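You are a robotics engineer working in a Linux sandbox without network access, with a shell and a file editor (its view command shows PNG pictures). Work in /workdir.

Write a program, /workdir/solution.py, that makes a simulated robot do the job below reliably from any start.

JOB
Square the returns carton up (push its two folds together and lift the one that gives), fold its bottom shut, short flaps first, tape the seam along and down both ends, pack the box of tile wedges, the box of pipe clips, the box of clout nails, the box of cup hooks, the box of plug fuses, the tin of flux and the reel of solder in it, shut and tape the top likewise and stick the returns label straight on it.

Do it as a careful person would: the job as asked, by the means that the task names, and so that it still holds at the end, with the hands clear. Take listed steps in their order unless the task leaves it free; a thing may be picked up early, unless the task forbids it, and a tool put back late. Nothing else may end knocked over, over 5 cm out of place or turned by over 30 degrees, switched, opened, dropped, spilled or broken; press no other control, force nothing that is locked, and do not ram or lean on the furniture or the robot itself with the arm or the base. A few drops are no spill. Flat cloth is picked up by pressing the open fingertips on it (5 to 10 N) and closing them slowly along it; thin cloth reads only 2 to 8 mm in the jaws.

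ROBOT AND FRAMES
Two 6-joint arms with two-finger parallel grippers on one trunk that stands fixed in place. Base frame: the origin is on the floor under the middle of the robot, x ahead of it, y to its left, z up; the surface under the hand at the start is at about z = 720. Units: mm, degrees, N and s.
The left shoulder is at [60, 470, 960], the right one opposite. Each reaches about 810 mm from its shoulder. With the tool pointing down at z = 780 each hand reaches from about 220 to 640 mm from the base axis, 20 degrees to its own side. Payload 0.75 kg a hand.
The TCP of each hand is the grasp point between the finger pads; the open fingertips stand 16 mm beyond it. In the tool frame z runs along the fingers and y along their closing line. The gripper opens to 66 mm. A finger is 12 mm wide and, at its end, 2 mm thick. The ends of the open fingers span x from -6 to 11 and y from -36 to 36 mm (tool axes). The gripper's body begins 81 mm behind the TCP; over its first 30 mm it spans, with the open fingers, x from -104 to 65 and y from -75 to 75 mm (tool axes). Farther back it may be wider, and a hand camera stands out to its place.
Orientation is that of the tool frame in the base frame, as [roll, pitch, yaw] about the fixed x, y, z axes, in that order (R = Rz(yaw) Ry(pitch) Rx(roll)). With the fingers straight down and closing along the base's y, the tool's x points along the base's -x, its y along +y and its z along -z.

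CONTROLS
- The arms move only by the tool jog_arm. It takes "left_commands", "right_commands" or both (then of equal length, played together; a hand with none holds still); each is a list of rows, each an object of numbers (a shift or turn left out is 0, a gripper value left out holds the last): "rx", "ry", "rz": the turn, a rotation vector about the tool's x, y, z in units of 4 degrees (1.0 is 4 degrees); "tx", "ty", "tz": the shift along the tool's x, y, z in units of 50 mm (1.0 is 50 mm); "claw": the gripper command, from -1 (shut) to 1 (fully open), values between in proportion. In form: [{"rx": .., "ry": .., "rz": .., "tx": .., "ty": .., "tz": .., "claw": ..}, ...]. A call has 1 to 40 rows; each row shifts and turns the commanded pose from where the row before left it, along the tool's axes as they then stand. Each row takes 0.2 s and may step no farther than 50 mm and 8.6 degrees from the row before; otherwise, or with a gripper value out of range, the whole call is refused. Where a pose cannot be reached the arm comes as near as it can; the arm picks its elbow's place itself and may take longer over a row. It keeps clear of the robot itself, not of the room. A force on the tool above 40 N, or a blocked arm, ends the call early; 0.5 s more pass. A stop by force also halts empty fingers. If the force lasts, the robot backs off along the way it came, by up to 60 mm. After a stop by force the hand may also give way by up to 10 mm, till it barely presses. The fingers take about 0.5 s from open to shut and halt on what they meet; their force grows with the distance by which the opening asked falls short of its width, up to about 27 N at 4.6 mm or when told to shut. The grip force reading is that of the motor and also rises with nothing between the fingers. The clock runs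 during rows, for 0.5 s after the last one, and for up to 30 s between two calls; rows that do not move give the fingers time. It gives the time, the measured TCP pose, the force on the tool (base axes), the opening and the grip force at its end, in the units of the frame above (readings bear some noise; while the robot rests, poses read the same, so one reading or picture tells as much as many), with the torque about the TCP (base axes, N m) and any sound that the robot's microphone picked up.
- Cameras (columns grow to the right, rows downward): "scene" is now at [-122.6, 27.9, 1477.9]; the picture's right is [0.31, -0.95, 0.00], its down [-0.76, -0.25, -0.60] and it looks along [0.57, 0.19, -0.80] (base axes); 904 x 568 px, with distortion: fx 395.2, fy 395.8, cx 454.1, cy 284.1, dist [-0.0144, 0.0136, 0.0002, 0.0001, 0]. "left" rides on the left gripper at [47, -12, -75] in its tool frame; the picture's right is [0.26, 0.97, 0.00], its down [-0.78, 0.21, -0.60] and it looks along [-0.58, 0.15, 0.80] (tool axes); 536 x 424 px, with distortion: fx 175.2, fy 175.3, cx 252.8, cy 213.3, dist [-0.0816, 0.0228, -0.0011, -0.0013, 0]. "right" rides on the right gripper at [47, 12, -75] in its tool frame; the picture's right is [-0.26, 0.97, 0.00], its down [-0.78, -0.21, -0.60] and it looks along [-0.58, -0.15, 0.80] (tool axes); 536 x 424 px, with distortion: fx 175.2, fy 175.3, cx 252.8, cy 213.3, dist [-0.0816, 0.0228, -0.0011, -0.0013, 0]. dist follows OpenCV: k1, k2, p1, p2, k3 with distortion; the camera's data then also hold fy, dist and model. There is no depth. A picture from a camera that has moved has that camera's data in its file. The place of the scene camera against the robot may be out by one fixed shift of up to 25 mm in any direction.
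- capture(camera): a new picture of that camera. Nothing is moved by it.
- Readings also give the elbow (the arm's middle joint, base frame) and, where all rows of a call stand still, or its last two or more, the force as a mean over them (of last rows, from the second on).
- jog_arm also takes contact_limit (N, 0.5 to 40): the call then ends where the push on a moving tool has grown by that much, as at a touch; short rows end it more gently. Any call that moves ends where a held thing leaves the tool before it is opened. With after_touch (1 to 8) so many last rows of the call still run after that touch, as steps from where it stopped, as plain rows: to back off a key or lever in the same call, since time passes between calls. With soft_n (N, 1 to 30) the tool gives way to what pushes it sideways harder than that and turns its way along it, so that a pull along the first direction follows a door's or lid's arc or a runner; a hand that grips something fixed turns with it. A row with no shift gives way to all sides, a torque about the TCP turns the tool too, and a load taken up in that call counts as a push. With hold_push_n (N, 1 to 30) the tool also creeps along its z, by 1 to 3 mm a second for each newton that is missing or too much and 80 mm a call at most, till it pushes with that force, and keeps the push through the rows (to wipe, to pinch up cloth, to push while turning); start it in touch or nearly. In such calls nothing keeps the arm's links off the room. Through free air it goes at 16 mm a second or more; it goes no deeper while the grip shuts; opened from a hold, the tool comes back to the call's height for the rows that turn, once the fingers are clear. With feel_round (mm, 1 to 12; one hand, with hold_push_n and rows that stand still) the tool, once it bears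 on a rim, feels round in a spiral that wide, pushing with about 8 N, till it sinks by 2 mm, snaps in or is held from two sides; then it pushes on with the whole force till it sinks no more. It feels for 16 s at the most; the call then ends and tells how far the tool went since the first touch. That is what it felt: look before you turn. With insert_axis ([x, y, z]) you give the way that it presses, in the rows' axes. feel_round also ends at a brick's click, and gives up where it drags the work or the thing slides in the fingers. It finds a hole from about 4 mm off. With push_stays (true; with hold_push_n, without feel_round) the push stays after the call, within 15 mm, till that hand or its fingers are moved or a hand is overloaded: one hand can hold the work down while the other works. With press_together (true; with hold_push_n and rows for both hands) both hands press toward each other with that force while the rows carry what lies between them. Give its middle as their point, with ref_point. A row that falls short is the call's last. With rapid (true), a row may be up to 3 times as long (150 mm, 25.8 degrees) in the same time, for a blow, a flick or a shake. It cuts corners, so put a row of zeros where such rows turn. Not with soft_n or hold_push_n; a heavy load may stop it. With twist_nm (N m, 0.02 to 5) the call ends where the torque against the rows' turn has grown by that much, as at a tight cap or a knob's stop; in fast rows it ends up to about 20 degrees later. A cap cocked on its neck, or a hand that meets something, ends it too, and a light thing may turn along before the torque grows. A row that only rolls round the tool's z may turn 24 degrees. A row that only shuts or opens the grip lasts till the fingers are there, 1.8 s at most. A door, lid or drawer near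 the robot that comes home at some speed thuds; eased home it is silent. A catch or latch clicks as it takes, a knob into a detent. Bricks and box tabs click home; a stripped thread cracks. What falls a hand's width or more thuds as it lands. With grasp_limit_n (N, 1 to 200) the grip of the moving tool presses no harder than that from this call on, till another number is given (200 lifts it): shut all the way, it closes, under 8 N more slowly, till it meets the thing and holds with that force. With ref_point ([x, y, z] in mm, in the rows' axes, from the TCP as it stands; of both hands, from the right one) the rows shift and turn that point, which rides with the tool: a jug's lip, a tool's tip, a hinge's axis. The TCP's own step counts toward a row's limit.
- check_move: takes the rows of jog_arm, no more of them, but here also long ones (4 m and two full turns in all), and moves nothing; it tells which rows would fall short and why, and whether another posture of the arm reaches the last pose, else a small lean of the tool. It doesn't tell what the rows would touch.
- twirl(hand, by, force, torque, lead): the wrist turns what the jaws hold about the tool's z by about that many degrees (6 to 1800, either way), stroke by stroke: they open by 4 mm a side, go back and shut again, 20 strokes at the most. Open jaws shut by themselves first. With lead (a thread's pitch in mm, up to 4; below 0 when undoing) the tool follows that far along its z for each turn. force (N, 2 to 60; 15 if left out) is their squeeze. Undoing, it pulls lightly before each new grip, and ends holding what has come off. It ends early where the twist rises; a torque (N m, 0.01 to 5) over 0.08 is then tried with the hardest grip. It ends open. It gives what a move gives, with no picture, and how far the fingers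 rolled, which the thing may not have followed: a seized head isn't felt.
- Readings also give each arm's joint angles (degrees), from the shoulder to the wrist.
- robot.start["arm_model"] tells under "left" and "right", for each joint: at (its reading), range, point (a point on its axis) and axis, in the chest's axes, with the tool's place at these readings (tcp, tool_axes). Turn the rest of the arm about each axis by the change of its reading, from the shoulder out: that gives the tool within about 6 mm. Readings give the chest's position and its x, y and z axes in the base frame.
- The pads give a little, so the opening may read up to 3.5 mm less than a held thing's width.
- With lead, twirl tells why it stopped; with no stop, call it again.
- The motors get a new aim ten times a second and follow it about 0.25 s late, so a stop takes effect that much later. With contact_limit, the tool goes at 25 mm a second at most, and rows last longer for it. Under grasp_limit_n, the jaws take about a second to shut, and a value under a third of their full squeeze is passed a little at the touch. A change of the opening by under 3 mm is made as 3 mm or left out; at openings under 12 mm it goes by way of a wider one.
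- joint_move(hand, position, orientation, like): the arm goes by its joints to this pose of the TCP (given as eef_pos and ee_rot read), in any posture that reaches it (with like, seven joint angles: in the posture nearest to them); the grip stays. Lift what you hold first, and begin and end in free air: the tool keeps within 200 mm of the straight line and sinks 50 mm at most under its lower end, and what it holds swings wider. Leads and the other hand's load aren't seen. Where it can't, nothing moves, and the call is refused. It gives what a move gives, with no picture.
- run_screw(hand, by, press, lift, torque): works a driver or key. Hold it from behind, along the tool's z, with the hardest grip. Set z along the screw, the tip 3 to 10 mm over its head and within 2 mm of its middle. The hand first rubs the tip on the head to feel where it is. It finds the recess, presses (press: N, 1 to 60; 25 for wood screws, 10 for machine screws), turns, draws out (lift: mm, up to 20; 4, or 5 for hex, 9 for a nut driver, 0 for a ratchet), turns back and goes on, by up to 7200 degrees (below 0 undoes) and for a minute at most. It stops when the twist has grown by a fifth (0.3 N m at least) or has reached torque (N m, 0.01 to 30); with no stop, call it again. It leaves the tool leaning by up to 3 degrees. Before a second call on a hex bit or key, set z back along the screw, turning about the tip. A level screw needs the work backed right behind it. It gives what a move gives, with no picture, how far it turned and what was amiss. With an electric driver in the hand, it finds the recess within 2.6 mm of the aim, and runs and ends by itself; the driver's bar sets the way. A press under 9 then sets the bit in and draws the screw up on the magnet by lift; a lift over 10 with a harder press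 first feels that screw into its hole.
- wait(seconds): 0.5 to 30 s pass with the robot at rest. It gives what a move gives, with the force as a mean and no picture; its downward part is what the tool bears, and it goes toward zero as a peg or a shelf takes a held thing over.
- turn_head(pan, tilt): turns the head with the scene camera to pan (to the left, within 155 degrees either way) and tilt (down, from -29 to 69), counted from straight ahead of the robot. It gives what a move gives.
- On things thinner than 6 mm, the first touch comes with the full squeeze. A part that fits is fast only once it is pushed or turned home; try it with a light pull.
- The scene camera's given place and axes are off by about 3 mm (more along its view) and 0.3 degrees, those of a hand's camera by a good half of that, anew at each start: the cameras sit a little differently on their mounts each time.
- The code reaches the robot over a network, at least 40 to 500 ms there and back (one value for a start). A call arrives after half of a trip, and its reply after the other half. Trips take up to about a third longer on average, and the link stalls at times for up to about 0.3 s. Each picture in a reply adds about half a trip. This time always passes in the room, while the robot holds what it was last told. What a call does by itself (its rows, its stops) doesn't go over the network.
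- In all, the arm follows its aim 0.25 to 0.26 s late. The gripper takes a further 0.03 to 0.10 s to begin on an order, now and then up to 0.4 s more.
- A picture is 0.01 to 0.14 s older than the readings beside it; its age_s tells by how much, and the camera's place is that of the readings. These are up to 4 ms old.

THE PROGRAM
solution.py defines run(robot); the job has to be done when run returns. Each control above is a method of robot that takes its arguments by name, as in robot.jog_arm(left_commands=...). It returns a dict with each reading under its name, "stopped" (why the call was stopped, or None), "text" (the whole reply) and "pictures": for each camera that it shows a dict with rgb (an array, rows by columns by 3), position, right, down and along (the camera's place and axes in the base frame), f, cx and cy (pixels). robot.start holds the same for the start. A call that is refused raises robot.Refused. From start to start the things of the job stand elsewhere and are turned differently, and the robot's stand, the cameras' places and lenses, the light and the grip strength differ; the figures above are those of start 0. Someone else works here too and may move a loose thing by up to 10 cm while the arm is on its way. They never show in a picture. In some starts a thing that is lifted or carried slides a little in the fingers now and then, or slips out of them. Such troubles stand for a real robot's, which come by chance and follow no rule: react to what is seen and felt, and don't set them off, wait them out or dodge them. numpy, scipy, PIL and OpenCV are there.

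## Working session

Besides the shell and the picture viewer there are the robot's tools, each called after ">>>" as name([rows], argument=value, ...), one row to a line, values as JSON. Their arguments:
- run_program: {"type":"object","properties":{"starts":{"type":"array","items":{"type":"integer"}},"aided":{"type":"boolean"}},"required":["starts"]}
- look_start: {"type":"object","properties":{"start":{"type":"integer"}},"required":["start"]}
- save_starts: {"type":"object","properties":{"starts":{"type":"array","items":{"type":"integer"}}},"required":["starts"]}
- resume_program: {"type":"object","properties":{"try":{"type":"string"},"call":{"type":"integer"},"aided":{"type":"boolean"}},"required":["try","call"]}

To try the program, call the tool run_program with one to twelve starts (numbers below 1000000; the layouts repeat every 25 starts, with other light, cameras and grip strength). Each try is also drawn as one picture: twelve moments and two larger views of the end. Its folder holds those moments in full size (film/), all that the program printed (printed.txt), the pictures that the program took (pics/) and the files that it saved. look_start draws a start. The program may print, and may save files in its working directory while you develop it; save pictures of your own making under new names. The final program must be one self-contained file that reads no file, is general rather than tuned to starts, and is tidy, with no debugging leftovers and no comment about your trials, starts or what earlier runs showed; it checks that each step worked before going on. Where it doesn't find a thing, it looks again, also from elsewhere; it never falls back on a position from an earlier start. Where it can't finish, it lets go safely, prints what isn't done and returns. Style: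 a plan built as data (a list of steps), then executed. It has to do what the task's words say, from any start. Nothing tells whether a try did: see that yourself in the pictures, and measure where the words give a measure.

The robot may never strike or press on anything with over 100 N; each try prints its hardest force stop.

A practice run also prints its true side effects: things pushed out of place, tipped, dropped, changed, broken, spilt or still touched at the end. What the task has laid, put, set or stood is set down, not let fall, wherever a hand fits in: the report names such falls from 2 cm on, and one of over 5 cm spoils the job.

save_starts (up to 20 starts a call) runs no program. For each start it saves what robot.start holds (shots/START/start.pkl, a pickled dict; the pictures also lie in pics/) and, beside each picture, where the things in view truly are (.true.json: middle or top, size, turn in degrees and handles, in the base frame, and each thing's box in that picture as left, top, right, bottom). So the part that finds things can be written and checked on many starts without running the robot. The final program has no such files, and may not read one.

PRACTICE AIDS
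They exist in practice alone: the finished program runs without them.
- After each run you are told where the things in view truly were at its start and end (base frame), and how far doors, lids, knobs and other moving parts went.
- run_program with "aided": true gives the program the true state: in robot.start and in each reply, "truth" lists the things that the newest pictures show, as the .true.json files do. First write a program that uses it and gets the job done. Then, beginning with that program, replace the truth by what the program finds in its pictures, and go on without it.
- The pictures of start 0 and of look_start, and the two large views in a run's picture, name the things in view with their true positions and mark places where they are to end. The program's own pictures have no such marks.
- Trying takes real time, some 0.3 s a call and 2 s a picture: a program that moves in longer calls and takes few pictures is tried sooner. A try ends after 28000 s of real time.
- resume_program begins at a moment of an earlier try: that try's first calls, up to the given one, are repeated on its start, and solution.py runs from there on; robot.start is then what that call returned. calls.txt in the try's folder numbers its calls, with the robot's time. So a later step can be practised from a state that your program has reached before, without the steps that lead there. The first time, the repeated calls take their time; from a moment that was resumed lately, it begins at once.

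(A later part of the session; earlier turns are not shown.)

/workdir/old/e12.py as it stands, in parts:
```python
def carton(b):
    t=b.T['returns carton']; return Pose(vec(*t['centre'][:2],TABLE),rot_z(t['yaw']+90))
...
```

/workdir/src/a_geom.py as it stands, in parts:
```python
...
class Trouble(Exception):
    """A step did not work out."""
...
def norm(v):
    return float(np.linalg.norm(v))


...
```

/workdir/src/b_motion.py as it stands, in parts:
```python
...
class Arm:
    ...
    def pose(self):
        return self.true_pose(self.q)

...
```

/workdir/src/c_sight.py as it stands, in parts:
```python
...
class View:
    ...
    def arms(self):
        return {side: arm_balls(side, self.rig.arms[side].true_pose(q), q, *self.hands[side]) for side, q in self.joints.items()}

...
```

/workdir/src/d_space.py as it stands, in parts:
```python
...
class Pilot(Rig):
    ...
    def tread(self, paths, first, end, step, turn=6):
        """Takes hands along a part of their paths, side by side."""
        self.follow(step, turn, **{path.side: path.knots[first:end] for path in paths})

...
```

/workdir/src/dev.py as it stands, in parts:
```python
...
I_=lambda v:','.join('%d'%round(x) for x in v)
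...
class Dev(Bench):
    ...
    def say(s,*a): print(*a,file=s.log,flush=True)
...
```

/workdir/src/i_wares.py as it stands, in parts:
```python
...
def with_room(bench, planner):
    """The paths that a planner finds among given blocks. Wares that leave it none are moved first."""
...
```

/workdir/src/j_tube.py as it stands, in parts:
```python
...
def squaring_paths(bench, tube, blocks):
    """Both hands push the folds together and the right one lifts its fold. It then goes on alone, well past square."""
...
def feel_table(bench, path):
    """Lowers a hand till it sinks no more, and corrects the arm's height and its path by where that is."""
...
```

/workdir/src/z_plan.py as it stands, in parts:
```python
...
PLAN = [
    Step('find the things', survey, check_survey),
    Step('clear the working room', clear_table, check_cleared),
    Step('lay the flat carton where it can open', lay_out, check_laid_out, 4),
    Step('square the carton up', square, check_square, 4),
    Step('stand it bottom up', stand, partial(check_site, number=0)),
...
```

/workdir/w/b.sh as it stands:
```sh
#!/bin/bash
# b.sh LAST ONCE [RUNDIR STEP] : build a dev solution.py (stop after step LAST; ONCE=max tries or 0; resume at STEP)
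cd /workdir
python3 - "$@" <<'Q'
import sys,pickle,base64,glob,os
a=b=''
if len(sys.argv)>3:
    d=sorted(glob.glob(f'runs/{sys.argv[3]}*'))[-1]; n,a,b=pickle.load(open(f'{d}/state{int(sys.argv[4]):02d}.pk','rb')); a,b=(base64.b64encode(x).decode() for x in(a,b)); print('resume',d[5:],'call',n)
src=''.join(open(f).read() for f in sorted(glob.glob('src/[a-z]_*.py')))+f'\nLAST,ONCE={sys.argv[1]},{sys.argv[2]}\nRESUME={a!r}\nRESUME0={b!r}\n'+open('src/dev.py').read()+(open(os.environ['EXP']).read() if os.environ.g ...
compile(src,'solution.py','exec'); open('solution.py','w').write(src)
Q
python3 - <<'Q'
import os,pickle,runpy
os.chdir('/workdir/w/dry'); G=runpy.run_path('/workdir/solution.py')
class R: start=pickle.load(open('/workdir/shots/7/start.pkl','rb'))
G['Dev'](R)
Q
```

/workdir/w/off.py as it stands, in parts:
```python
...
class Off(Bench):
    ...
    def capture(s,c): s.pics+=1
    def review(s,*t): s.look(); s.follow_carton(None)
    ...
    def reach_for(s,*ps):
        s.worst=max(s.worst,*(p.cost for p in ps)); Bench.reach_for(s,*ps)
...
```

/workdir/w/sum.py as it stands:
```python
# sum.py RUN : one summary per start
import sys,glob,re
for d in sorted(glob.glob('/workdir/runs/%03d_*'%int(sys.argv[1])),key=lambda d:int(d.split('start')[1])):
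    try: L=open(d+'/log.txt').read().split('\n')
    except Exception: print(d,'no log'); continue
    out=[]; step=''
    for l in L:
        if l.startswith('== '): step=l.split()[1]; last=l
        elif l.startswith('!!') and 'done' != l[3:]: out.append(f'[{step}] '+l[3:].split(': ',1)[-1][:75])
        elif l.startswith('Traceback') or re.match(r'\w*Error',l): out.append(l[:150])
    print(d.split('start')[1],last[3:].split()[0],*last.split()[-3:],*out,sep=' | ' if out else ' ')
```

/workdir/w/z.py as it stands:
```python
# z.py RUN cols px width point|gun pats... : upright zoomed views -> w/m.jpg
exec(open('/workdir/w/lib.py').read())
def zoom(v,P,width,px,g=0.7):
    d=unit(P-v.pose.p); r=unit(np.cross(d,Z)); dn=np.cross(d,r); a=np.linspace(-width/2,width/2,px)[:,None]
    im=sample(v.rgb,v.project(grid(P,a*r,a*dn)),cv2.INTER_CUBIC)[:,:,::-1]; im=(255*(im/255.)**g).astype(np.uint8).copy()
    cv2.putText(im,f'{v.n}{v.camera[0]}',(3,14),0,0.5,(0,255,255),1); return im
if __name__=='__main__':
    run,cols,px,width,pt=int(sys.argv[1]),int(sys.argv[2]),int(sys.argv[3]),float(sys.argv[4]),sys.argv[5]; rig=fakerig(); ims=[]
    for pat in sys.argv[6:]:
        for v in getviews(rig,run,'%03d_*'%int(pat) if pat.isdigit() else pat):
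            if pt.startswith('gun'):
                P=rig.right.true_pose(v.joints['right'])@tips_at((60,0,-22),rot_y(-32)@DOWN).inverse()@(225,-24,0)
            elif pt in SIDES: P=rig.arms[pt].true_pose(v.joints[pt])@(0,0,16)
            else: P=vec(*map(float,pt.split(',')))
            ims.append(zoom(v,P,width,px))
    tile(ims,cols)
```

```bash
cd /workdir; python3 w/sum.py 81; sort -n w/off.txt | cut -c1-260
```

```text
1 | 3 | n=104 | t=299 | cpu=58 | [3] stopped in row 17 (right hand): the arm was blocked (hand on something outs | [3] stopped in row 18 (right hand): the arm was blocked (hand on something outs | [3] the carton is not square | [3] the carton is not square | [3] FAILED at 3
2 | 9 | n=288 | t=902 | cpu=76 | [6] stopped in row 8 (right hand): the held thing left the tool; the commanded  | [6] the tape has not caught on the carton | [6] the tape does not cover the seam | [9] the left hand cannot reach [300. 272. 792.] | [9] stopped in row 5 (left hand): the held thing left the tool; the commanded p | [9] the box of pipe clips is nowhere to be seen | [9] the box of pipe clips is nowhere to be seen | [9] the box of pipe clips is nowhere to be seen | [9] FAILED at 9
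5 | 8 | n=263 | t=869 | cpu=68 | [3] stopped in row 35 (left hand): the arm was blocked (hand on something outsi | [3] stopped in row 35 (left hand): the arm was blocked (hand on something outsi | [6] the tape does not cover the seam | [8] the box of tile wedges is not where it was | [8] no hand can bring the box of tile wedges into the carton | [8] no hand can bring the box of tile wedges into the carton | [8] no hand can bring the box of tile wedges into the carton | [8] no hand can bring the box of tile wedges into the carton | [8] FAILED at 8
6 | 6 | n=160 | t=481 | cpu=63 | [4] the box of cup hooks is nowhere to be seen | [6] the tape does not cover the seam | [6] the tape does not cover the seam | [6] the tape does not cover the seam | [6] the tape does not cover the seam | [6] FAILED at 6
8 | 4 | n=178 | t=518 | cpu=66 | [3] stopped in row 33 (left hand): the arm was blocked (hand on something outsi | [3] stopped in row 34 (left hand): the arm was blocked (hand on something outsi | [3] stopped in row 35 (left hand): the arm was blocked (hand on something outsi | [4] the box of cup hooks is nowhere to be seen | [4] a ware cannot be moved out of the way | [4] a ware cannot be moved out of the way | [4] FAILED at 4
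9 | end | n=353 | t=1136 | cpu=76 | [16] the right hand finds no room at [ 348. -103.  885.]
0 T4l3.1 K(30,0,-11) p0l3.1 p1l3.4 p2l2.3 p3l2.7 p4l2.9 p5l1.9 p6l2.5 !17:2.7 FAIL[18 stick the label on: the right hand finds no room at [ 598. -213.  807.]] | 707s 51pics cpu11
1 T2r3.1 T5l1.9 K(0,75,0) !6:3.0 D0 p0l3.2 p1l4.1 p2r2.1 p3l2.4 p4l3.1 p5l2.1 p6l2.4 !17:3.0  | 796s 60pics cpu13
2 T4l1.7 K(0,0,11) !6:2.8 p0l2.7 p1l4.5 p2l2.4 p3l2.8 p4l2.6 p5l2.0 p6l2.4 !17:2.8  | 756s 57pics cpu10
3 T0l1.3 T1l1.9 T1l1.7 T1l1.7 T1l1.7 T1l1.7 T1l1.7 T1l1.7 T1l1.7 T1l1.7 T1l1.7 T1l1.7 T1l1.7 T1l1.7 T1l1.7 T1l1.7 FAIL[1 clear the working room: a ware cannot be moved out of the way] | 254s 32pics cpu12
4 T0l1.4 T2l2.0 T4l5.1 FAIL[1 clear the working room: a ware cannot be moved out of the way] | 57s 6pics cpu4
5 T1l1.6 T4l2.2 !6:2.7 D0 p0l3.5 p1l3.0 p2l2.3 p3l2.6 p4l2.9 p5l2.0 p6l2.6 !17:2.7  | 764s 60pics cpu16
6 T5l1.3 K(15,0,-6) D0 p0l3.2 p1l3.8 p2l2.5 p3l2.6 p4l2.8 p5l1.9 p6l2.5 !17:2.7  | 762s 58pics cpu20
7 T1l1.8 T4r3.3 !6:2.7 p0l3.0 p1l3.4 p2l2.5 p3l5.2 p4r3.0 p5l3.4 p6l2.4 !17:2.7  | 762s 59pics cpu18
8 T4r2.1 T5l2.4 T6r2.6 p0l3.0 p1l3.4 p2l2.3 p3l2.8 p4r2.7 p5l2.1 p6r2.1 !17:2.7  | 781s 61pics cpu18
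9 K(0,0,4) p0l3.0 p1l4.2 p2l2.7 p3l2.8 p4l2.9 p5l2.8 p6l2.3 !17:2.7  | 748s 55pics cpu16
10 T1l1.5 T4l3.4 T6r2.3 !6:2.7 p0l3.2 p1l3.0 p2l2.3 p3l2.6 p4l2.9 p5l2.1 p6r2.0 !17:2.7  | 776s 61pics cpu22
11 p0l3.1 T1l1.8 p1l2.8 T2l3.3 p2l1.9 p3l2.7 p4l3.0 p5l2.0 p6l2.5 !17:2.7  | 753s 59pics cpu19
12 T0l1.6 T1l1.9 T3l2.0 T3l1.7 T3l1.7 T3l1.7 T3l1.7 T3l1.7 T3l1.7 T3l1.7 T3l1.7 T3l1.7 T3l1.7 T3l1.7 T3l1.7 T3l1.7 FAIL[1 clear the working room: a ware cannot be moved out of the way] | 245s 32pics cpu17
13 T0l1.5 !6:2.6 p0l2.5 p1l3.3 D2 p2l2.8 p3l3.0 p4l2.9 p5l2.1 p6r3.3 !17:2.7  | 756s 58pics cpu14
14 T2l1.3 K(15,0,-1) p0l3.1 FAIL[9 pack the box of pipe clips: no hand can bring the box of pipe clips into the carton] | 351s 23pics cpu9
15 T1l2.4 T4l2.1 K(0,0,-3) !6:3.0 p0l3.0 p1l2.7 p2l2.0 p3l2.7 p4l3.0 p5l2.7 p6r3.5 !17:3.0  | 783s 59pics cpu18
16 T0l1.8 D4 FAIL[6 tape the bottom: the right hand cannot reach [ 560. -447.  770.]] | 268s 17pics cpu9
17 T2l1.4 p0l2.9 p1l3.3 p2l1.9 p3l2.8 p4l3.6 p5l2.2 p6l3.1 !17:2.7  | 737s 57pics cpu17
18 T5l2.8 p0l2.8 p1l3.8 p2l2.0 p3l2.3 p4l2.9 p5l2.0 p6l2.3 !17:2.7  | 737s 57pics cpu18
19 T2l2.2 T3l2.2 T4l2.2 D1 FAIL[1 clear the working room: a ware cannot be moved out of the way] | 80s 7pics cpu10
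20 K(15,0,0) p0l3.0 p1l3.3 p2l2.0 p3l2.7 p4l3.0 p5l2.2 p6l2.9 !17:2.7  | 741s 55pics cpu16
21 T6l1.0 K(30,45,-9) !6:3.0 p0l2.9 p1l3.9 p2l2.6 p3l2.8 p4l3.5 p5l2.2 p6l2.4 !17:3.0  | 757s 57pics cpu19
22 T1l1.8 T0l4.5 p0l2.7 p1l3.1 p2l2.0 p3l2.9 p4l2.9 p5l1.9 p6l2.9 !17:2.7  | 752s 59pics cpu14
23 T2l1.7 K(0,45,0) p0l3.1 p1l4.1 p2l2.0 p3l2.6 p4l3.0 p5l2.0 p6l5.1 !17:2.7  | 764s 57pics cpu17
24 T0l3.4 T2l2.3 FAIL[1 clear the working room: a ware cannot be moved out of the way] | 41s 4pics cpu3
```

```bash
cd /workdir
cat > w/lg.sh <<'E'
#!/bin/bash
# lg.sh RUN[:START] [STEP]
IFS=: read a b <<< "$1"
R=$(ls -d /workdir/runs/$(printf %03d $a)_start${b:-*} | tail -1)
sed -E 's/ (bbf|btf|fbf|ftf|lbf|ltf|rbf|rtf)=-?[01]\b//g; s/ w0//g; s/ r[01] / /g; s/ t0//; s/  +/ /g; s/; the commanded pose.*//' $R/log.txt | awk -v s="$2" '/^== /{on=($2==s)} s==""||on' | grep -v "${V:-travel\|feel_t\|back_out\|grip [LR]\|^ \[[0-9]*[slr]\]$}" | cut -c1-${W:-170}
E
w/lg.sh 81:1 2; w/lg.sh 81:1 3 | head -30; w/lg.sh 81:5 3
```

```text
== 2 lay the flat carton where it can open n=95 t=271 cpu=55
 [96s] C 350,-133,722 y-90 bw=178
 carton 346,-132,0 -> 346,-132,1 0 q0.94
101 lay_out L 335,47,791 e 0,2,-3 F 2,-1,-2 R 336,-234,797 e -1,3,0 F 1,0,-3
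 [104s] C 349,-40,722 y-91 bw=178
 carton 346,-27,1 -> 345,-38,0 0 q0.94
== 3 square the carton up n=104 t=299 cpu=58
 [105s] C 349,-40,722 y-91 bw=178
 carton 345,-38,0 -> 346,-39,0 0 q0.94
109 square L 344,97,739 e -1,-1,-1 F -3,2,1 R 345,-310,752 e -2,3,0 F 0,-1,2 w66
 felt left [ 0.7 -2.3 2.7]
 felt right [-0.6 2.3 1.5]
118 square L 346,89,735 e 0,-1,0 F -5,27,6 R 347,-301,766 e 1,-7,-2 F 0,-26,-2 w66
 TROUBLE stopped in row 17 (right hand): the arm was blocked (hand on something outside)
119 square L 352,101,736 e 0,0,0 F 0,2,0 R 365,-273,863 e 0,0,0 F 1,0,1 w66
!! square the carton up: stopped in row 17 (right hand): the arm was blocked (hand on something outside)
 [128s] C 355,-41,722 y-90 bw=178
 carton 346,-39,0 -> 350,-38,0 0 q0.94
131 square L 349,99,739 e -1,0,-1 F -3,3,2 R 352,-312,751 e 1,-1,0 F -1,-1,2 w66
 felt left [ 0.7 -2.3 2.8]
 felt right [-0.6 2.3 1.3]
138 square L 348,88,735 e -2,-3,0 F -4,25,6 R 354,-300,766 e 3,-7,-3 F 1,-24,-2 w66
 TROUBLE stopped in row 18 (right hand): the arm was blocked (hand on something outside)
139 square L 353,102,736 e 0,0,0 F -2,3,6 R 371,-269,867 e 0,0,0 F 2,1,0 w66
!! square the carton up: stopped in row 18 (right hand): the arm was blocked (hand on something outside)
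 [148s] C 358,-37,722 y-90 bw=178
 carton 350,-38,0 -> 354,-35,0 0 q0.94
151 square L 352,102,739 e 0,0,-1 F -3,2,3 R 354,-308,751 e -1,1,-1 F 0,0,1 w66
 felt left [ 0.7 -2.3 2.9]
 felt right [-0.6 2.3 1.4]
158 square L 350,91,735 e -3,-3,0 F -4,26,5 R 358,-296,766 e 2,-6,-2 F -1,-24,-3 w66
160 square L 351,222,911 e -2,-1,-2 F 4,-2,-2 R 345,-126,898 e -5,2,-6 F 0,-2,0 w66
161 square R 346,-40,850 e -3,-3,-9 F -2,-5,1 w66 heard:thud
163 square R 351,-212,963 e 0,1,-1 F 3,3,0 w66
 [166s] C 353,176,722 y-90 lw=22
 carton 354,-35,0 -> 282,7,3 127 q0.88
== 3 square the carton up n=84 t=235 cpu=52
 [85s] C 400,-37,722 y-97 bw=178
 carton 403,-38,-7 -> 403,-38,-7 0 q0.92
89 square L 421,100,739 e 1,1,-1 F -4,2,1 R 368,-310,749 e -3,0,-2 F 0,0,2 w66
 felt left [-0.2 -0.8 -0.2]
 felt right [ 0.2 0.8 -0.7]
96 square L 419,87,736 e 0,-3,1 F -2,27,8 R 376,-299,766 e 3,-8,-2 F -4,-26,-2 w66
 TROUBLE stopped in row 35 (left hand): the arm was blocked (hand on something outside)
97 square L 411,140,740 e 0,0,0 F -1,1,-1 R 388,-129,901 e 0,0,0 F -1,-2,1 w66
!! square the carton up: stopped in row 35 (left hand): the arm was blocked (hand on something outside)
 [106s] C 398,5,722 y-95
 carton 403,-38,-7 -> 401,5,-5 0 q0.93
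109 square L 414,141,738 e 0,-1,-1 F -3,1,2 R 377,-268,749 e -1,0,-2 F 1,0,2 w66
 felt left [-0.2 -0.8 0.3]
 felt right [ 0.2 0.8 -0.9]
116 square L 414,131,736 e 0,-2,1 F 0,23,9 R 381,-256,766 e 1,-6,-3 F -4,-26,-2 w66
 TROUBLE stopped in row 35 (left hand): the arm was blocked (hand on something outside)
117 square L 398,178,751 e 0,0,0 F -1,2,3 R 391,-86,905 e 0,0,0 F 1,-2,3 w66
!! square the carton up: stopped in row 35 (left hand): the arm was blocked (hand on something outside)
 [126s] C 389,43,732 y-95 t5
 carton 401,5,-5 -> 399,47,-7 -3 q0.93
129 square L 418,183,738 e 0,0,-1 F -3,2,2 R 366,-225,749 e -1,0,-2 F 1,0,2 w66
 felt left [-0.2 -0.8 0.8]
 felt right [ 0.2 0.8 -0.8]
136 square L 416,173,736 e -1,-2,1 F -4,26,9 R 368,-214,762 e -1,-8,-6 F -6,-26,-2 w66
138 square L 430,304,915 e 1,1,2 F 0,0,-3 R 390,-38,922 e 6,6,18 r3 F -1,-4,21 w65
139 square R 392,47,855 e -3,1,-4 F -5,-8,10 w66
141 square R 373,-130,962 e 0,-1,-2 F 3,3,-1 w66
 [144s] C 400,37,722 y-91 lw=93
 carton 399,47,-7 -> 402,35,0 94 q0.88
```

```bash
cd /workdir; w/lg.sh 81:8 3 | grep -v felt | cut -c1-120; for s in 2 6 9; do w/lg.sh 81:$s 3 | grep -v felt | tail -7| cut -c1-120; done; w/lg.sh 66 3; for r in 59 58 57 56; do w/lg.sh $r 3 | grep square | tail -5; done; cat old/e12.py | tail -32
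```

```text
== 3 square the carton up n=96 t=271 cpu=62
 [97s] C 372,-98,722 y-91 bw=178
 carton 377,-97,-1 -> 376,-97,0 0 q0.89
102 square L 374,39,740 e -3,-2,1 F -3,2,1 R 372,-369,753 e -2,1,1 F -1,0,2 w66
111 square L 376,31,736 e -1,-2,0 F -5,29,5 R 373,-360,766 e -2,-8,-2 F -1,-26,-2 w66
 TROUBLE stopped in row 33 (left hand): the arm was blocked (hand on something outside)
112 square L 365,77,735 e 0,0,0 F -3,4,0 R 370,-188,901 e 0,0,0 F 0,-1,-1 w66
!! square the carton up: stopped in row 33 (left hand): the arm was blocked (hand on something outside)
 [121s] C 373,-62,722 y-90 bw=178
 carton 376,-97,0 -> 378,-62,0 0 q0.89
124 square L 377,76,739 e -1,0,0 F -3,3,2 R 376,-335,751 e -3,0,0 F 0,0,2 w66
131 square L 374,66,735 e -3,-1,0 F -3,26,5 R 379,-324,767 e 1,-7,-1 F -2,-25,-1 w66
 TROUBLE stopped in row 34 (left hand): the arm was blocked (hand on something outside)
132 square L 360,114,736 e 0,0,0 F -2,2,3 R 371,-153,900 e 0,0,0 F 0,0,1 w66
!! square the carton up: stopped in row 34 (left hand): the arm was blocked (hand on something outside)
 [141s] C 372,-25,722 y-94 bw=178
 carton 378,-62,0 -> 376,-25,-3 0 q0.89
144 square L 381,112,740 e 0,-1,0 F 2,-2,-4 R 357,-298,751 e -4,-1,-1 F -2,-2,2 w66
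149 square L 380,103,737 e -1,-1,2 F -4,27,8 R 363,-288,766 e 1,-8,-2 F -2,-25,-1 w66
 TROUBLE stopped in row 35 (left hand): the arm was blocked (hand on something outside)
150 square L 368,155,744 e 0,0,0 F -2,3,1 R 366,-115,900 e 0,0,0 F 1,0,0 w66
!! square the carton up: stopped in row 35 (left hand): the arm was blocked (hand on something outside)
 [159s] C 369,26,722 y-91
 carton 376,-25,-3 -> 373,27,-1 0 q0.89
162 square L 375,166,738 e 1,1,-1 F -1,1,1 R 370,-247,751 e 0,0,0 F 0,0,1 w66
170 square L 372,154,735 e -3,-1,0 F -6,26,9 R 371,-236,765 e 2,-7,-3 F -2,-24,-3 w66
172 square L 374,286,910 e -2,1,-4 F 0,0,-1 R 369,-62,909 e 2,4,5 r2 F 0,-3,12 w66
173 square R 364,23,854 e -5,-2,-5 F -4,-6,7 w66
175 square R 365,-150,961 e -1,1,-4 F 3,2,0 w66
 [178s] C 365,19,722 y-88 lw=93 rw=93
 carton 373,27,-1 -> 366,22,3 93 q0.87
104 square L 425,136,739 e -2,-1,-1 F -3,1,2 R 327,-264,752 e 1,-3,1 F 0,-2,1 w66
112 square L 424,126,737 e 0,-2,2 F 1,26,9 R 329,-251,765 e -1,-8,-4 F -7,-24,-2 w66
114 square L 456,253,911 e 0,-1,-3 F 0,0,-3 R 366,-83,903 e 0,2,-1 F 0,-2,8 w66
115 square R 386,2,854 e -3,0,-4 F -4,-7,7 w66
117 square R 344,-169,962 e -1,-1,-2 F 2,3,0 w66
 [120s] C 393,-1,722 y-103 lw=93 rw=93
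 carton 393,3,-14 -> 389,-8,-13 93 q0.89
84 square L 354,127,737 e -3,2,-2 F -1,2,1 R 396,-284,752 e 0,0,0 F 0,0,2 w66
92 square L 357,114,735 e -1,-2,0 F -4,24,5 R 397,-274,766 e 4,-8,-3 F 2,-22,-2 w66
94 square L 343,245,914 e -3,0,0 F 3,-2,-1 R 373,-103,903 e -1,2,-1 F -2,-4,7 w66
95 square R 360,-13,853 e -6,1,-6 F -4,-6,7 w66
97 square R 382,-190,962 e 0,-1,-2 F 4,3,0 w66
 [100s] C 362,-16,722 y-86 lw=93 rw=93
 carton 370,-12,5 -> 366,-14,5 93 q0.92
66 square L 381,132,741 e 1,-1,1 F -1,1,2 R 329,-277,751 e -2,-2,-1 F 0,-1,1 w66
74 square L 378,121,736 e 0,-2,1 F 2,24,4 R 333,-265,765 e 1,-7,-3 F -4,-23,-3 w66
76 square L 391,252,912 e -3,0,-2 F -1,-1,-2 R 346,-94,902 e -1,2,-2 F 0,-4,6 w66
77 square R 354,-7,853 e -5,-1,-5 F -4,-6,5 w66
79 square R 336,-181,963 e -2,0,-2 F 3,3,0 w66
 [82s] C 358,-13,722 y-98 lw=93 rw=93
 carton 363,-5,-7 -> 357,-13,-8 -94 q0.90
91 square L 386,62,739 e -1,-1,0 F -1,2,2 R 388,-347,751 e 0,1,0 F 0,-1,2 w66
99 square L 384,52,735 e -3,-2,0 F -4,24,5 R 388,-336,766 e 0,-6,-3 F -1,-23,-2 w66
101 square L 384,182,912 e -2,-2,-1 F 3,-2,-2 R 383,-162,903 e 0,5,-1 F 1,-2,8 w66
102 square R 379,-73,854 e -4,3,-4 F -4,-4,6 w66
104 square R 384,-252,963 e 0,0,-1 F 4,2,-1 w66
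92 square L 384,51,738 e -3,-2,3 F -4,26,7 R 393,-337,768 e 0,-6,-1 F -1,-23,-3 w66
94 square L 383,180,914 e -1,-2,1 F 4,-1,-2 R 384,-165,904 e -2,3,0 F -2,-3,6 w66
95 square R 380,-77,854 e -5,1,-5 F -4,-4,5 w66
97 square R 388,-253,962 e 0,0,-2 F 2,2,-1 w66
!! square the carton up: the carton is not square
96 square L 377,45,735 e -9,-8,-1 r2 F -2,12,2 R 394,-344,748 e 1,-4,0 F -4,-17,8 w66
98 square L 377,45,734 e -9,-8,-1 r2 F 0,19,1 R 393,-344,748 e 0,-4,0 F -5,-25,8 w66
101 square L 378,46,734 e -8,-7,-1 r2 F -2,21,5 R 392,-344,748 e -1,-6,-5 F 0,-24,-4 w66
103 square L 380,47,735 e 0,0,0 F 1,1,-2 R 397,-343,764 e 0,0,0 F 1,-1,1 w66
!! square the carton up: stopped in row 6 (right hand): the arm was blocked
def carton(b):
    t=b.T['returns carton']; return Pose(vec(*t['centre'][:2],TABLE),rot_z(t['yaw']+90))
def stop(K,th,F=0,gap=0,up=0,pitch=0):
    c,s=cos_sin(th); d=np.interp(th,(30,65,92),(-3,6,28)); tilt=np.interp(th,(60,92),(26,45))
    p=vec(0,120-max(d,0)*c+2+4*s*(th>30)+gap,4+d*s+up) if th>30 else vec(0,122+gap,1+up)
    return Way(tips_at(K@p,K.R@rot_x(-tilt)@rot_y(-pitch)@DOWN),SHUT,K.R@vec(0,-F,-2*(th<30 and F>0)))
def vee(K,th,Fy=0,Fz=0,gap=0,up=0,pitch=0,tau=20):
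    c,s=cos_sin(th); top=11+170*s; lap=min(66*cos_sin(tau)[1],top-1)
    y=-120-170*c-3.5*s+lap*min(c/s,cos_sin(tau+5)[1]/cos_sin(tau+5)[0])*min(1,th/9)**2
    R=K.R@rot_x(tau)@rot_y(-pitch)@DOWN
    return Way(tips_at(K@(0,y-gap,top-lap+up)+33*R[:,1],R),OPEN,K.R@vec(0,Fy,-Fz))
def experiment(b):
    b.jump('left',Pose(vec(330,350,950),DOWN)); b.jump('right',Pose(vec(330,-450,950),DOWN))
    b.call('turn_head',pan=-10,tilt=50); b.grip(left=SHUT); b.see()
    b.T.setdefault('returns carton',dict(centre=[390,-75,722],yaw=-90,seen=0))
    K=carton(b); b.move(left=stop(K,2,0,10,60),right=vee(K,2,0,0,10,60))
    b.move(step=10,left=[stop(K,2,0,8,12),stop(K,2,0,8,1)],right=[vee(K,2,0,0,8,12),vee(K,2,0,0,8,1)])
    b.move(step=5,left=[stop(K,2),stop(K,2,22)],right=[vee(K,2),vee(K,2,22,1)])
    b.move(step=4,left=[stop(K,2,22)],right=[vee(K,4,22,0,0,5),vee(K,9,22,0,0,8)]); b.see()
    f=lambda t:max(4,3/cos_sin(t)[1]); g=lambda t:np.interp(t,(10,50,80,92,110),(1,2,3,8,8))
    for ths in((12,15,20,25,30,40,50),(60,70,80,86,92)):
        b.move(step=10,turn=3,left=[stop(K,t,f(t)*(t<85)) for t in ths],right=[vee(K,t,f(t),g(t),pitch=t/6) for t in ths]); b.see()
    b.move(step=15,left=[stop(K,92,0,25,30),stop(K,92,0,120,150)]); b.see()
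    b.move(left=Pose(vec(330,350,950),DOWN))
    for hold in(10,0):
        b.move(step=10,right=[vee(K,t,2,7,pitch=15) for t in(92,100,110,120,127,133)]); b.see()
        if hold: b.call('wait',seconds=hold); b.see()
        b.move(step=10,right=[vee(K,t,1,4,pitch=15) for t in(127,120,110,100,90,80)]+[vee(K,t,0,0,5,5,pitch=15) for t in(70,60)]); b.see()
```

```bash
cd /workdir; cat > x/a.py <<'E'

def square(bench):
    bench.review()
    left, right = paths = with_room(bench, lambda blocks: squaring_paths(bench, bench.carton, blocks))
    bench.say(left.picks,right.picks)
    bench.reach_for(*paths)
    bench.tread(paths, 1, 3, 8)
    for path in paths if bench.carton.angle <= 8 else ():
        feel_table(bench, path)
    bench.tread(paths, 2, 9, 4)
    for i,j in ((9,12),(12,14),(14,15),(15,16),(16,17),(17,18),(18,19),(19,20),(20,21)):
        bench.tread(paths, i, j, 10, 3); bench.say('   order', *[I_(a.order-a.q)+' |%.0f'%norm(a.sent.p-a.raw.p) for a in bench.arms.values()]); bench.capture('scene'); bench.capture('left'); bench.capture('right')
    raise Trouble('x')
PLAN[3]=PLAN[3]._replace(act=square)
E
EXP=x/a.py w/b.sh 3 1 081_start8 3
```

```text
resume 081_start8 call 96
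```

>>> resume_program(try="081_start8", call=96, aided=true)

```text
start 8: the program ran to its end; ended at 349 s after 56 calls; force stops 0; side effects: none; picture: runs/082_start8/film.png
truly, at the start (base frame, mm): returns carton middle [372.0, -98.0, 722.0], turned -91.0 degrees; box of tile wedges middle [443.0, 284.0, 738.0], turned -164.0 degrees; returns carton inside top [328.0, -97.0, 808.0], turned -91.0 degrees; box of pipe clips middle [435.0, 168.0, 737.0], turned -147.0 degrees; box of clout nails middle [336.0, 195.0, 736.0], turned -84.0 degrees; box of cup hooks middle [266.0, 287.0, 734.0], turned 89.0 degrees; box of plug fuses middle [567.0, -187.0, 731.0], turned 175.0 degrees; tin of flux middle [539.0, 73.0, 737.0], turned 153.0 degrees; reel of solder middle [558.0, -84.0, 734.0], turned -64.0 degrees; returns label middle [670.0, -415.0, 795.0], turned -82.0 degrees; returns carton back wall middle [370.0, -267.0, 732.0], turned to 178.0 degrees (shut 90.0, open 0.0); returns carton back bottom flap middle [276.0, -266.0, 732.0], turned to 0.0 degrees (shut 90.0, open 0.0); returns carton back top flap middle [463.0, -269.0, 732.0], turned to 0.0 degrees (shut 90.0, open 0.0); returns carton left wall middle [373.0, -62.0, 729.0], turned to 2.0 degrees (shut 90.0, open 0.0); returns carton front bottom flap middle [278.0, -96.0, 722.0], turned to 0.0 degrees (shut 90.0, open 0.0); returns carton front top flap middle [466.0, -99.0, 722.0], turned to 0.0 degrees (shut 90.0, open 0.0)
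truly, at the end (base frame, mm): returns carton middle [372.0, -99.0, 722.0], turned -90.0 degrees; box of tile wedges middle [443.0, 284.0, 738.0], turned -164.0 degrees; returns carton inside top [327.0, -99.0, 808.0], turned -90.0 degrees; box of pipe clips middle [437.0, 169.0, 737.0], turned -148.0 degrees; box of clout nails middle [335.0, 195.0, 736.0], turned -84.0 degrees; box of cup hooks middle [266.0, 287.0, 734.0], turned 89.0 degrees; box of plug fuses middle [620.0, -574.0, 731.0], turned 169.0 degrees; tin of flux middle [554.0, 288.0, 737.0], turned 175.0 degrees; reel of solder middle [584.0, -286.0, 734.0], turned -70.0 degrees; returns label middle [670.0, -415.0, 795.0], turned -82.0 degrees; red tape gun middle [392.0, -515.0, 749.0], turned -10.0 degrees; returns carton right bottom flap middle [281.0, -302.0, 739.0], turned to -0.0 degrees (shut 90.0, open 0.0); returns carton back bottom flap middle [277.0, -265.0, 760.0], turned to 0.0 degrees (shut 90.0, open 0.0); returns carton back wall middle [371.0, -265.0, 760.0], turned to 168.4 degrees (shut 90.0, open 0.0); returns carton back top flap middle [465.0, -265.0, 760.0], turned to 0.0 degrees (shut 90.0, open 0.0)
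truly, parts that move: returns carton back wall turns from 90 (shut) to 0 (open) degrees: 178 at the start, 93.4 to 178 on the way, 168.4 at the end; returns carton back bottom flap turns from 90 (shut) to 0 (open) degrees: 0 at the start, 0 to 0 on the way, 0 at the end; returns carton back top flap turns from 90 (shut) to 0 (open) degrees: 0 at the start, 0 to 0 on the way, 0 at the end; returns carton left wall turns from 90 (shut) to 0 (open) degrees: 2 at the start, 2 to 86.6 on the way, 11.6 at the end; returns carton front bottom flap turns from 90 (shut) to 0 (open) degrees: 0 at the start, 0 to 0.1 on the way, 0.1 at the end; returns carton front top flap turns from 90 (shut) to 0 (open) degrees: 0 at the start, 0 to 0.7 on the way, 0.7 at the end; returns carton left bottom flap turns from 90 (shut) to 0 (open) degrees: 0 at the start, 0 to 0 on the way, 0 at the end; returns carton left top flap turns from 90 (shut) to 0 (open) degrees: 0 at the start, 0 to 0 on the way, 0 at the end
square the carton up: x
FAILED at 3
```

```bash
cd /workdir; w/lg.sh 82 | grep -v felt | cut -c1-130
```

```text
== 3 square the carton up n=96 t=271 cpu=1
 [97s] C 372,-98,722 y-91 bw=178
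 carton 377,-97,-1 -> 376,-98,0 0 q0.89
[np.int64(2), np.int64(2), np.int64(2), np.int64(2), np.int64(2), np.int64(2), np.int64(2), np.int64(2), np.int64(2), np.int64(2),
102 square L 374,38,740 e -3,-2,1 F -2,2,2 R 372,-370,753 e -2,0,1 F 0,1,2 w66
110 square L 378,32,735 e 0,0,0 F -3,27,5 R 373,-360,766 e -1,-8,-2 F -1,-24,-3 w66
111 square L 379,33,735 e 2,1,-1 F -2,15,9 R 375,-354,792 e 2,-12,-1 F 4,-15,-2 w66
 order 3,-1,-1,1,0,0 |27 4,-1,0,1,0,1 |27
 [112s] C 374,-96,722 y-90 bw=164 lw=16
115 square L 379,33,735 e 2,2,0 F -3,12,2 R 376,-343,821 e 3,-13,1 F -1,-13,2 w66
 order 2,-1,-1,1,-1,0 |23 4,-1,-1,1,0,0 |25
 [116s] C 374,-96,722 y-90 bw=154 lw=26
119 square L 378,34,735 e 1,0,-3 F 5,-1,-4 R 371,-314,844 e -2,0,0 F -1,-4,-2 w66
 order 1,-3,0,1,0,0 |28 1,-1,-1,0,0,-1 |14
 [120s] C 373,-96,722 y-91 bw=139 lw=41 rw=41
123 square L 378,35,735 e 0,2,-5 F 5,1,-6 R 371,-292,865 e -1,1,1 F 2,-4,1 w66
 order 1,-3,0,1,0,0 |33 1,-1,0,0,0,1 |7
 [124s] C 372,-95,722 y-90 bw=128 lw=52 rw=52
127 square L 378,35,736 e 0,3,-6 F 4,0,-8 R 371,-268,883 e -1,2,1 F -1,-4,1 w66
 order 1,-3,0,0,0,0 |34 1,-1,-1,0,1,0 |11
 [128s] C 372,-96,723 y-91 t1 bw=118 lw=62 rw=62
131 square L 376,35,741 e -1,2,-6 F 4,0,-8 R 372,-244,897 e 0,2,3 F -3,-5,3 w66
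 order 1,-3,0,2,0,-1 |32 1,0,-1,0,0,0 |8
 [132s] C 371,-96,727 y-90 t1 bw=108 lw=72 rw=72
135 square L 373,40,743 e -5,5,-12 r2 F 6,0,-10 R 373,-221,905 e 2,0,3 F 0,-4,3 w66
 order 1,-3,-1,1,0,0 |37 1,-1,-1,-1,0,0 |11
 [136s] C 369,-92,729 y-90 t2 bw=100 lw=80 rw=80
139 square L 378,51,743 e 1,13,-17 r2 F 4,1,-13 R 375,-206,905 e 3,-1,1 r2 F -2,-6,8 w66
 order 1,-3,-1,1,1,0 |40 1,0,0,0,1,-1 |9
 [140s] C 372,-82,728 y-91 t3 bw=98 lw=82 rw=82
143 square L 381,56,744 e 3,16,-19 r2 F 5,1,-15 R 376,-191,906 e 5,-1,2 r3 F -2,-8,10 w66
 order 1,-4,-1,1,1,1 |43 2,0,0,-1,1,-2 |13
 [144s] C 373,-77,729 y-92 t3 bw=93 lw=87 rw=87
!! square the carton up: x
!! FAILED at 3
```

```bash
cd /workdir; python3 w/z.py 82 4 300 90 left 113 121 129 141 112 120 128 140
```

```text
(600, 1200, 3)
```

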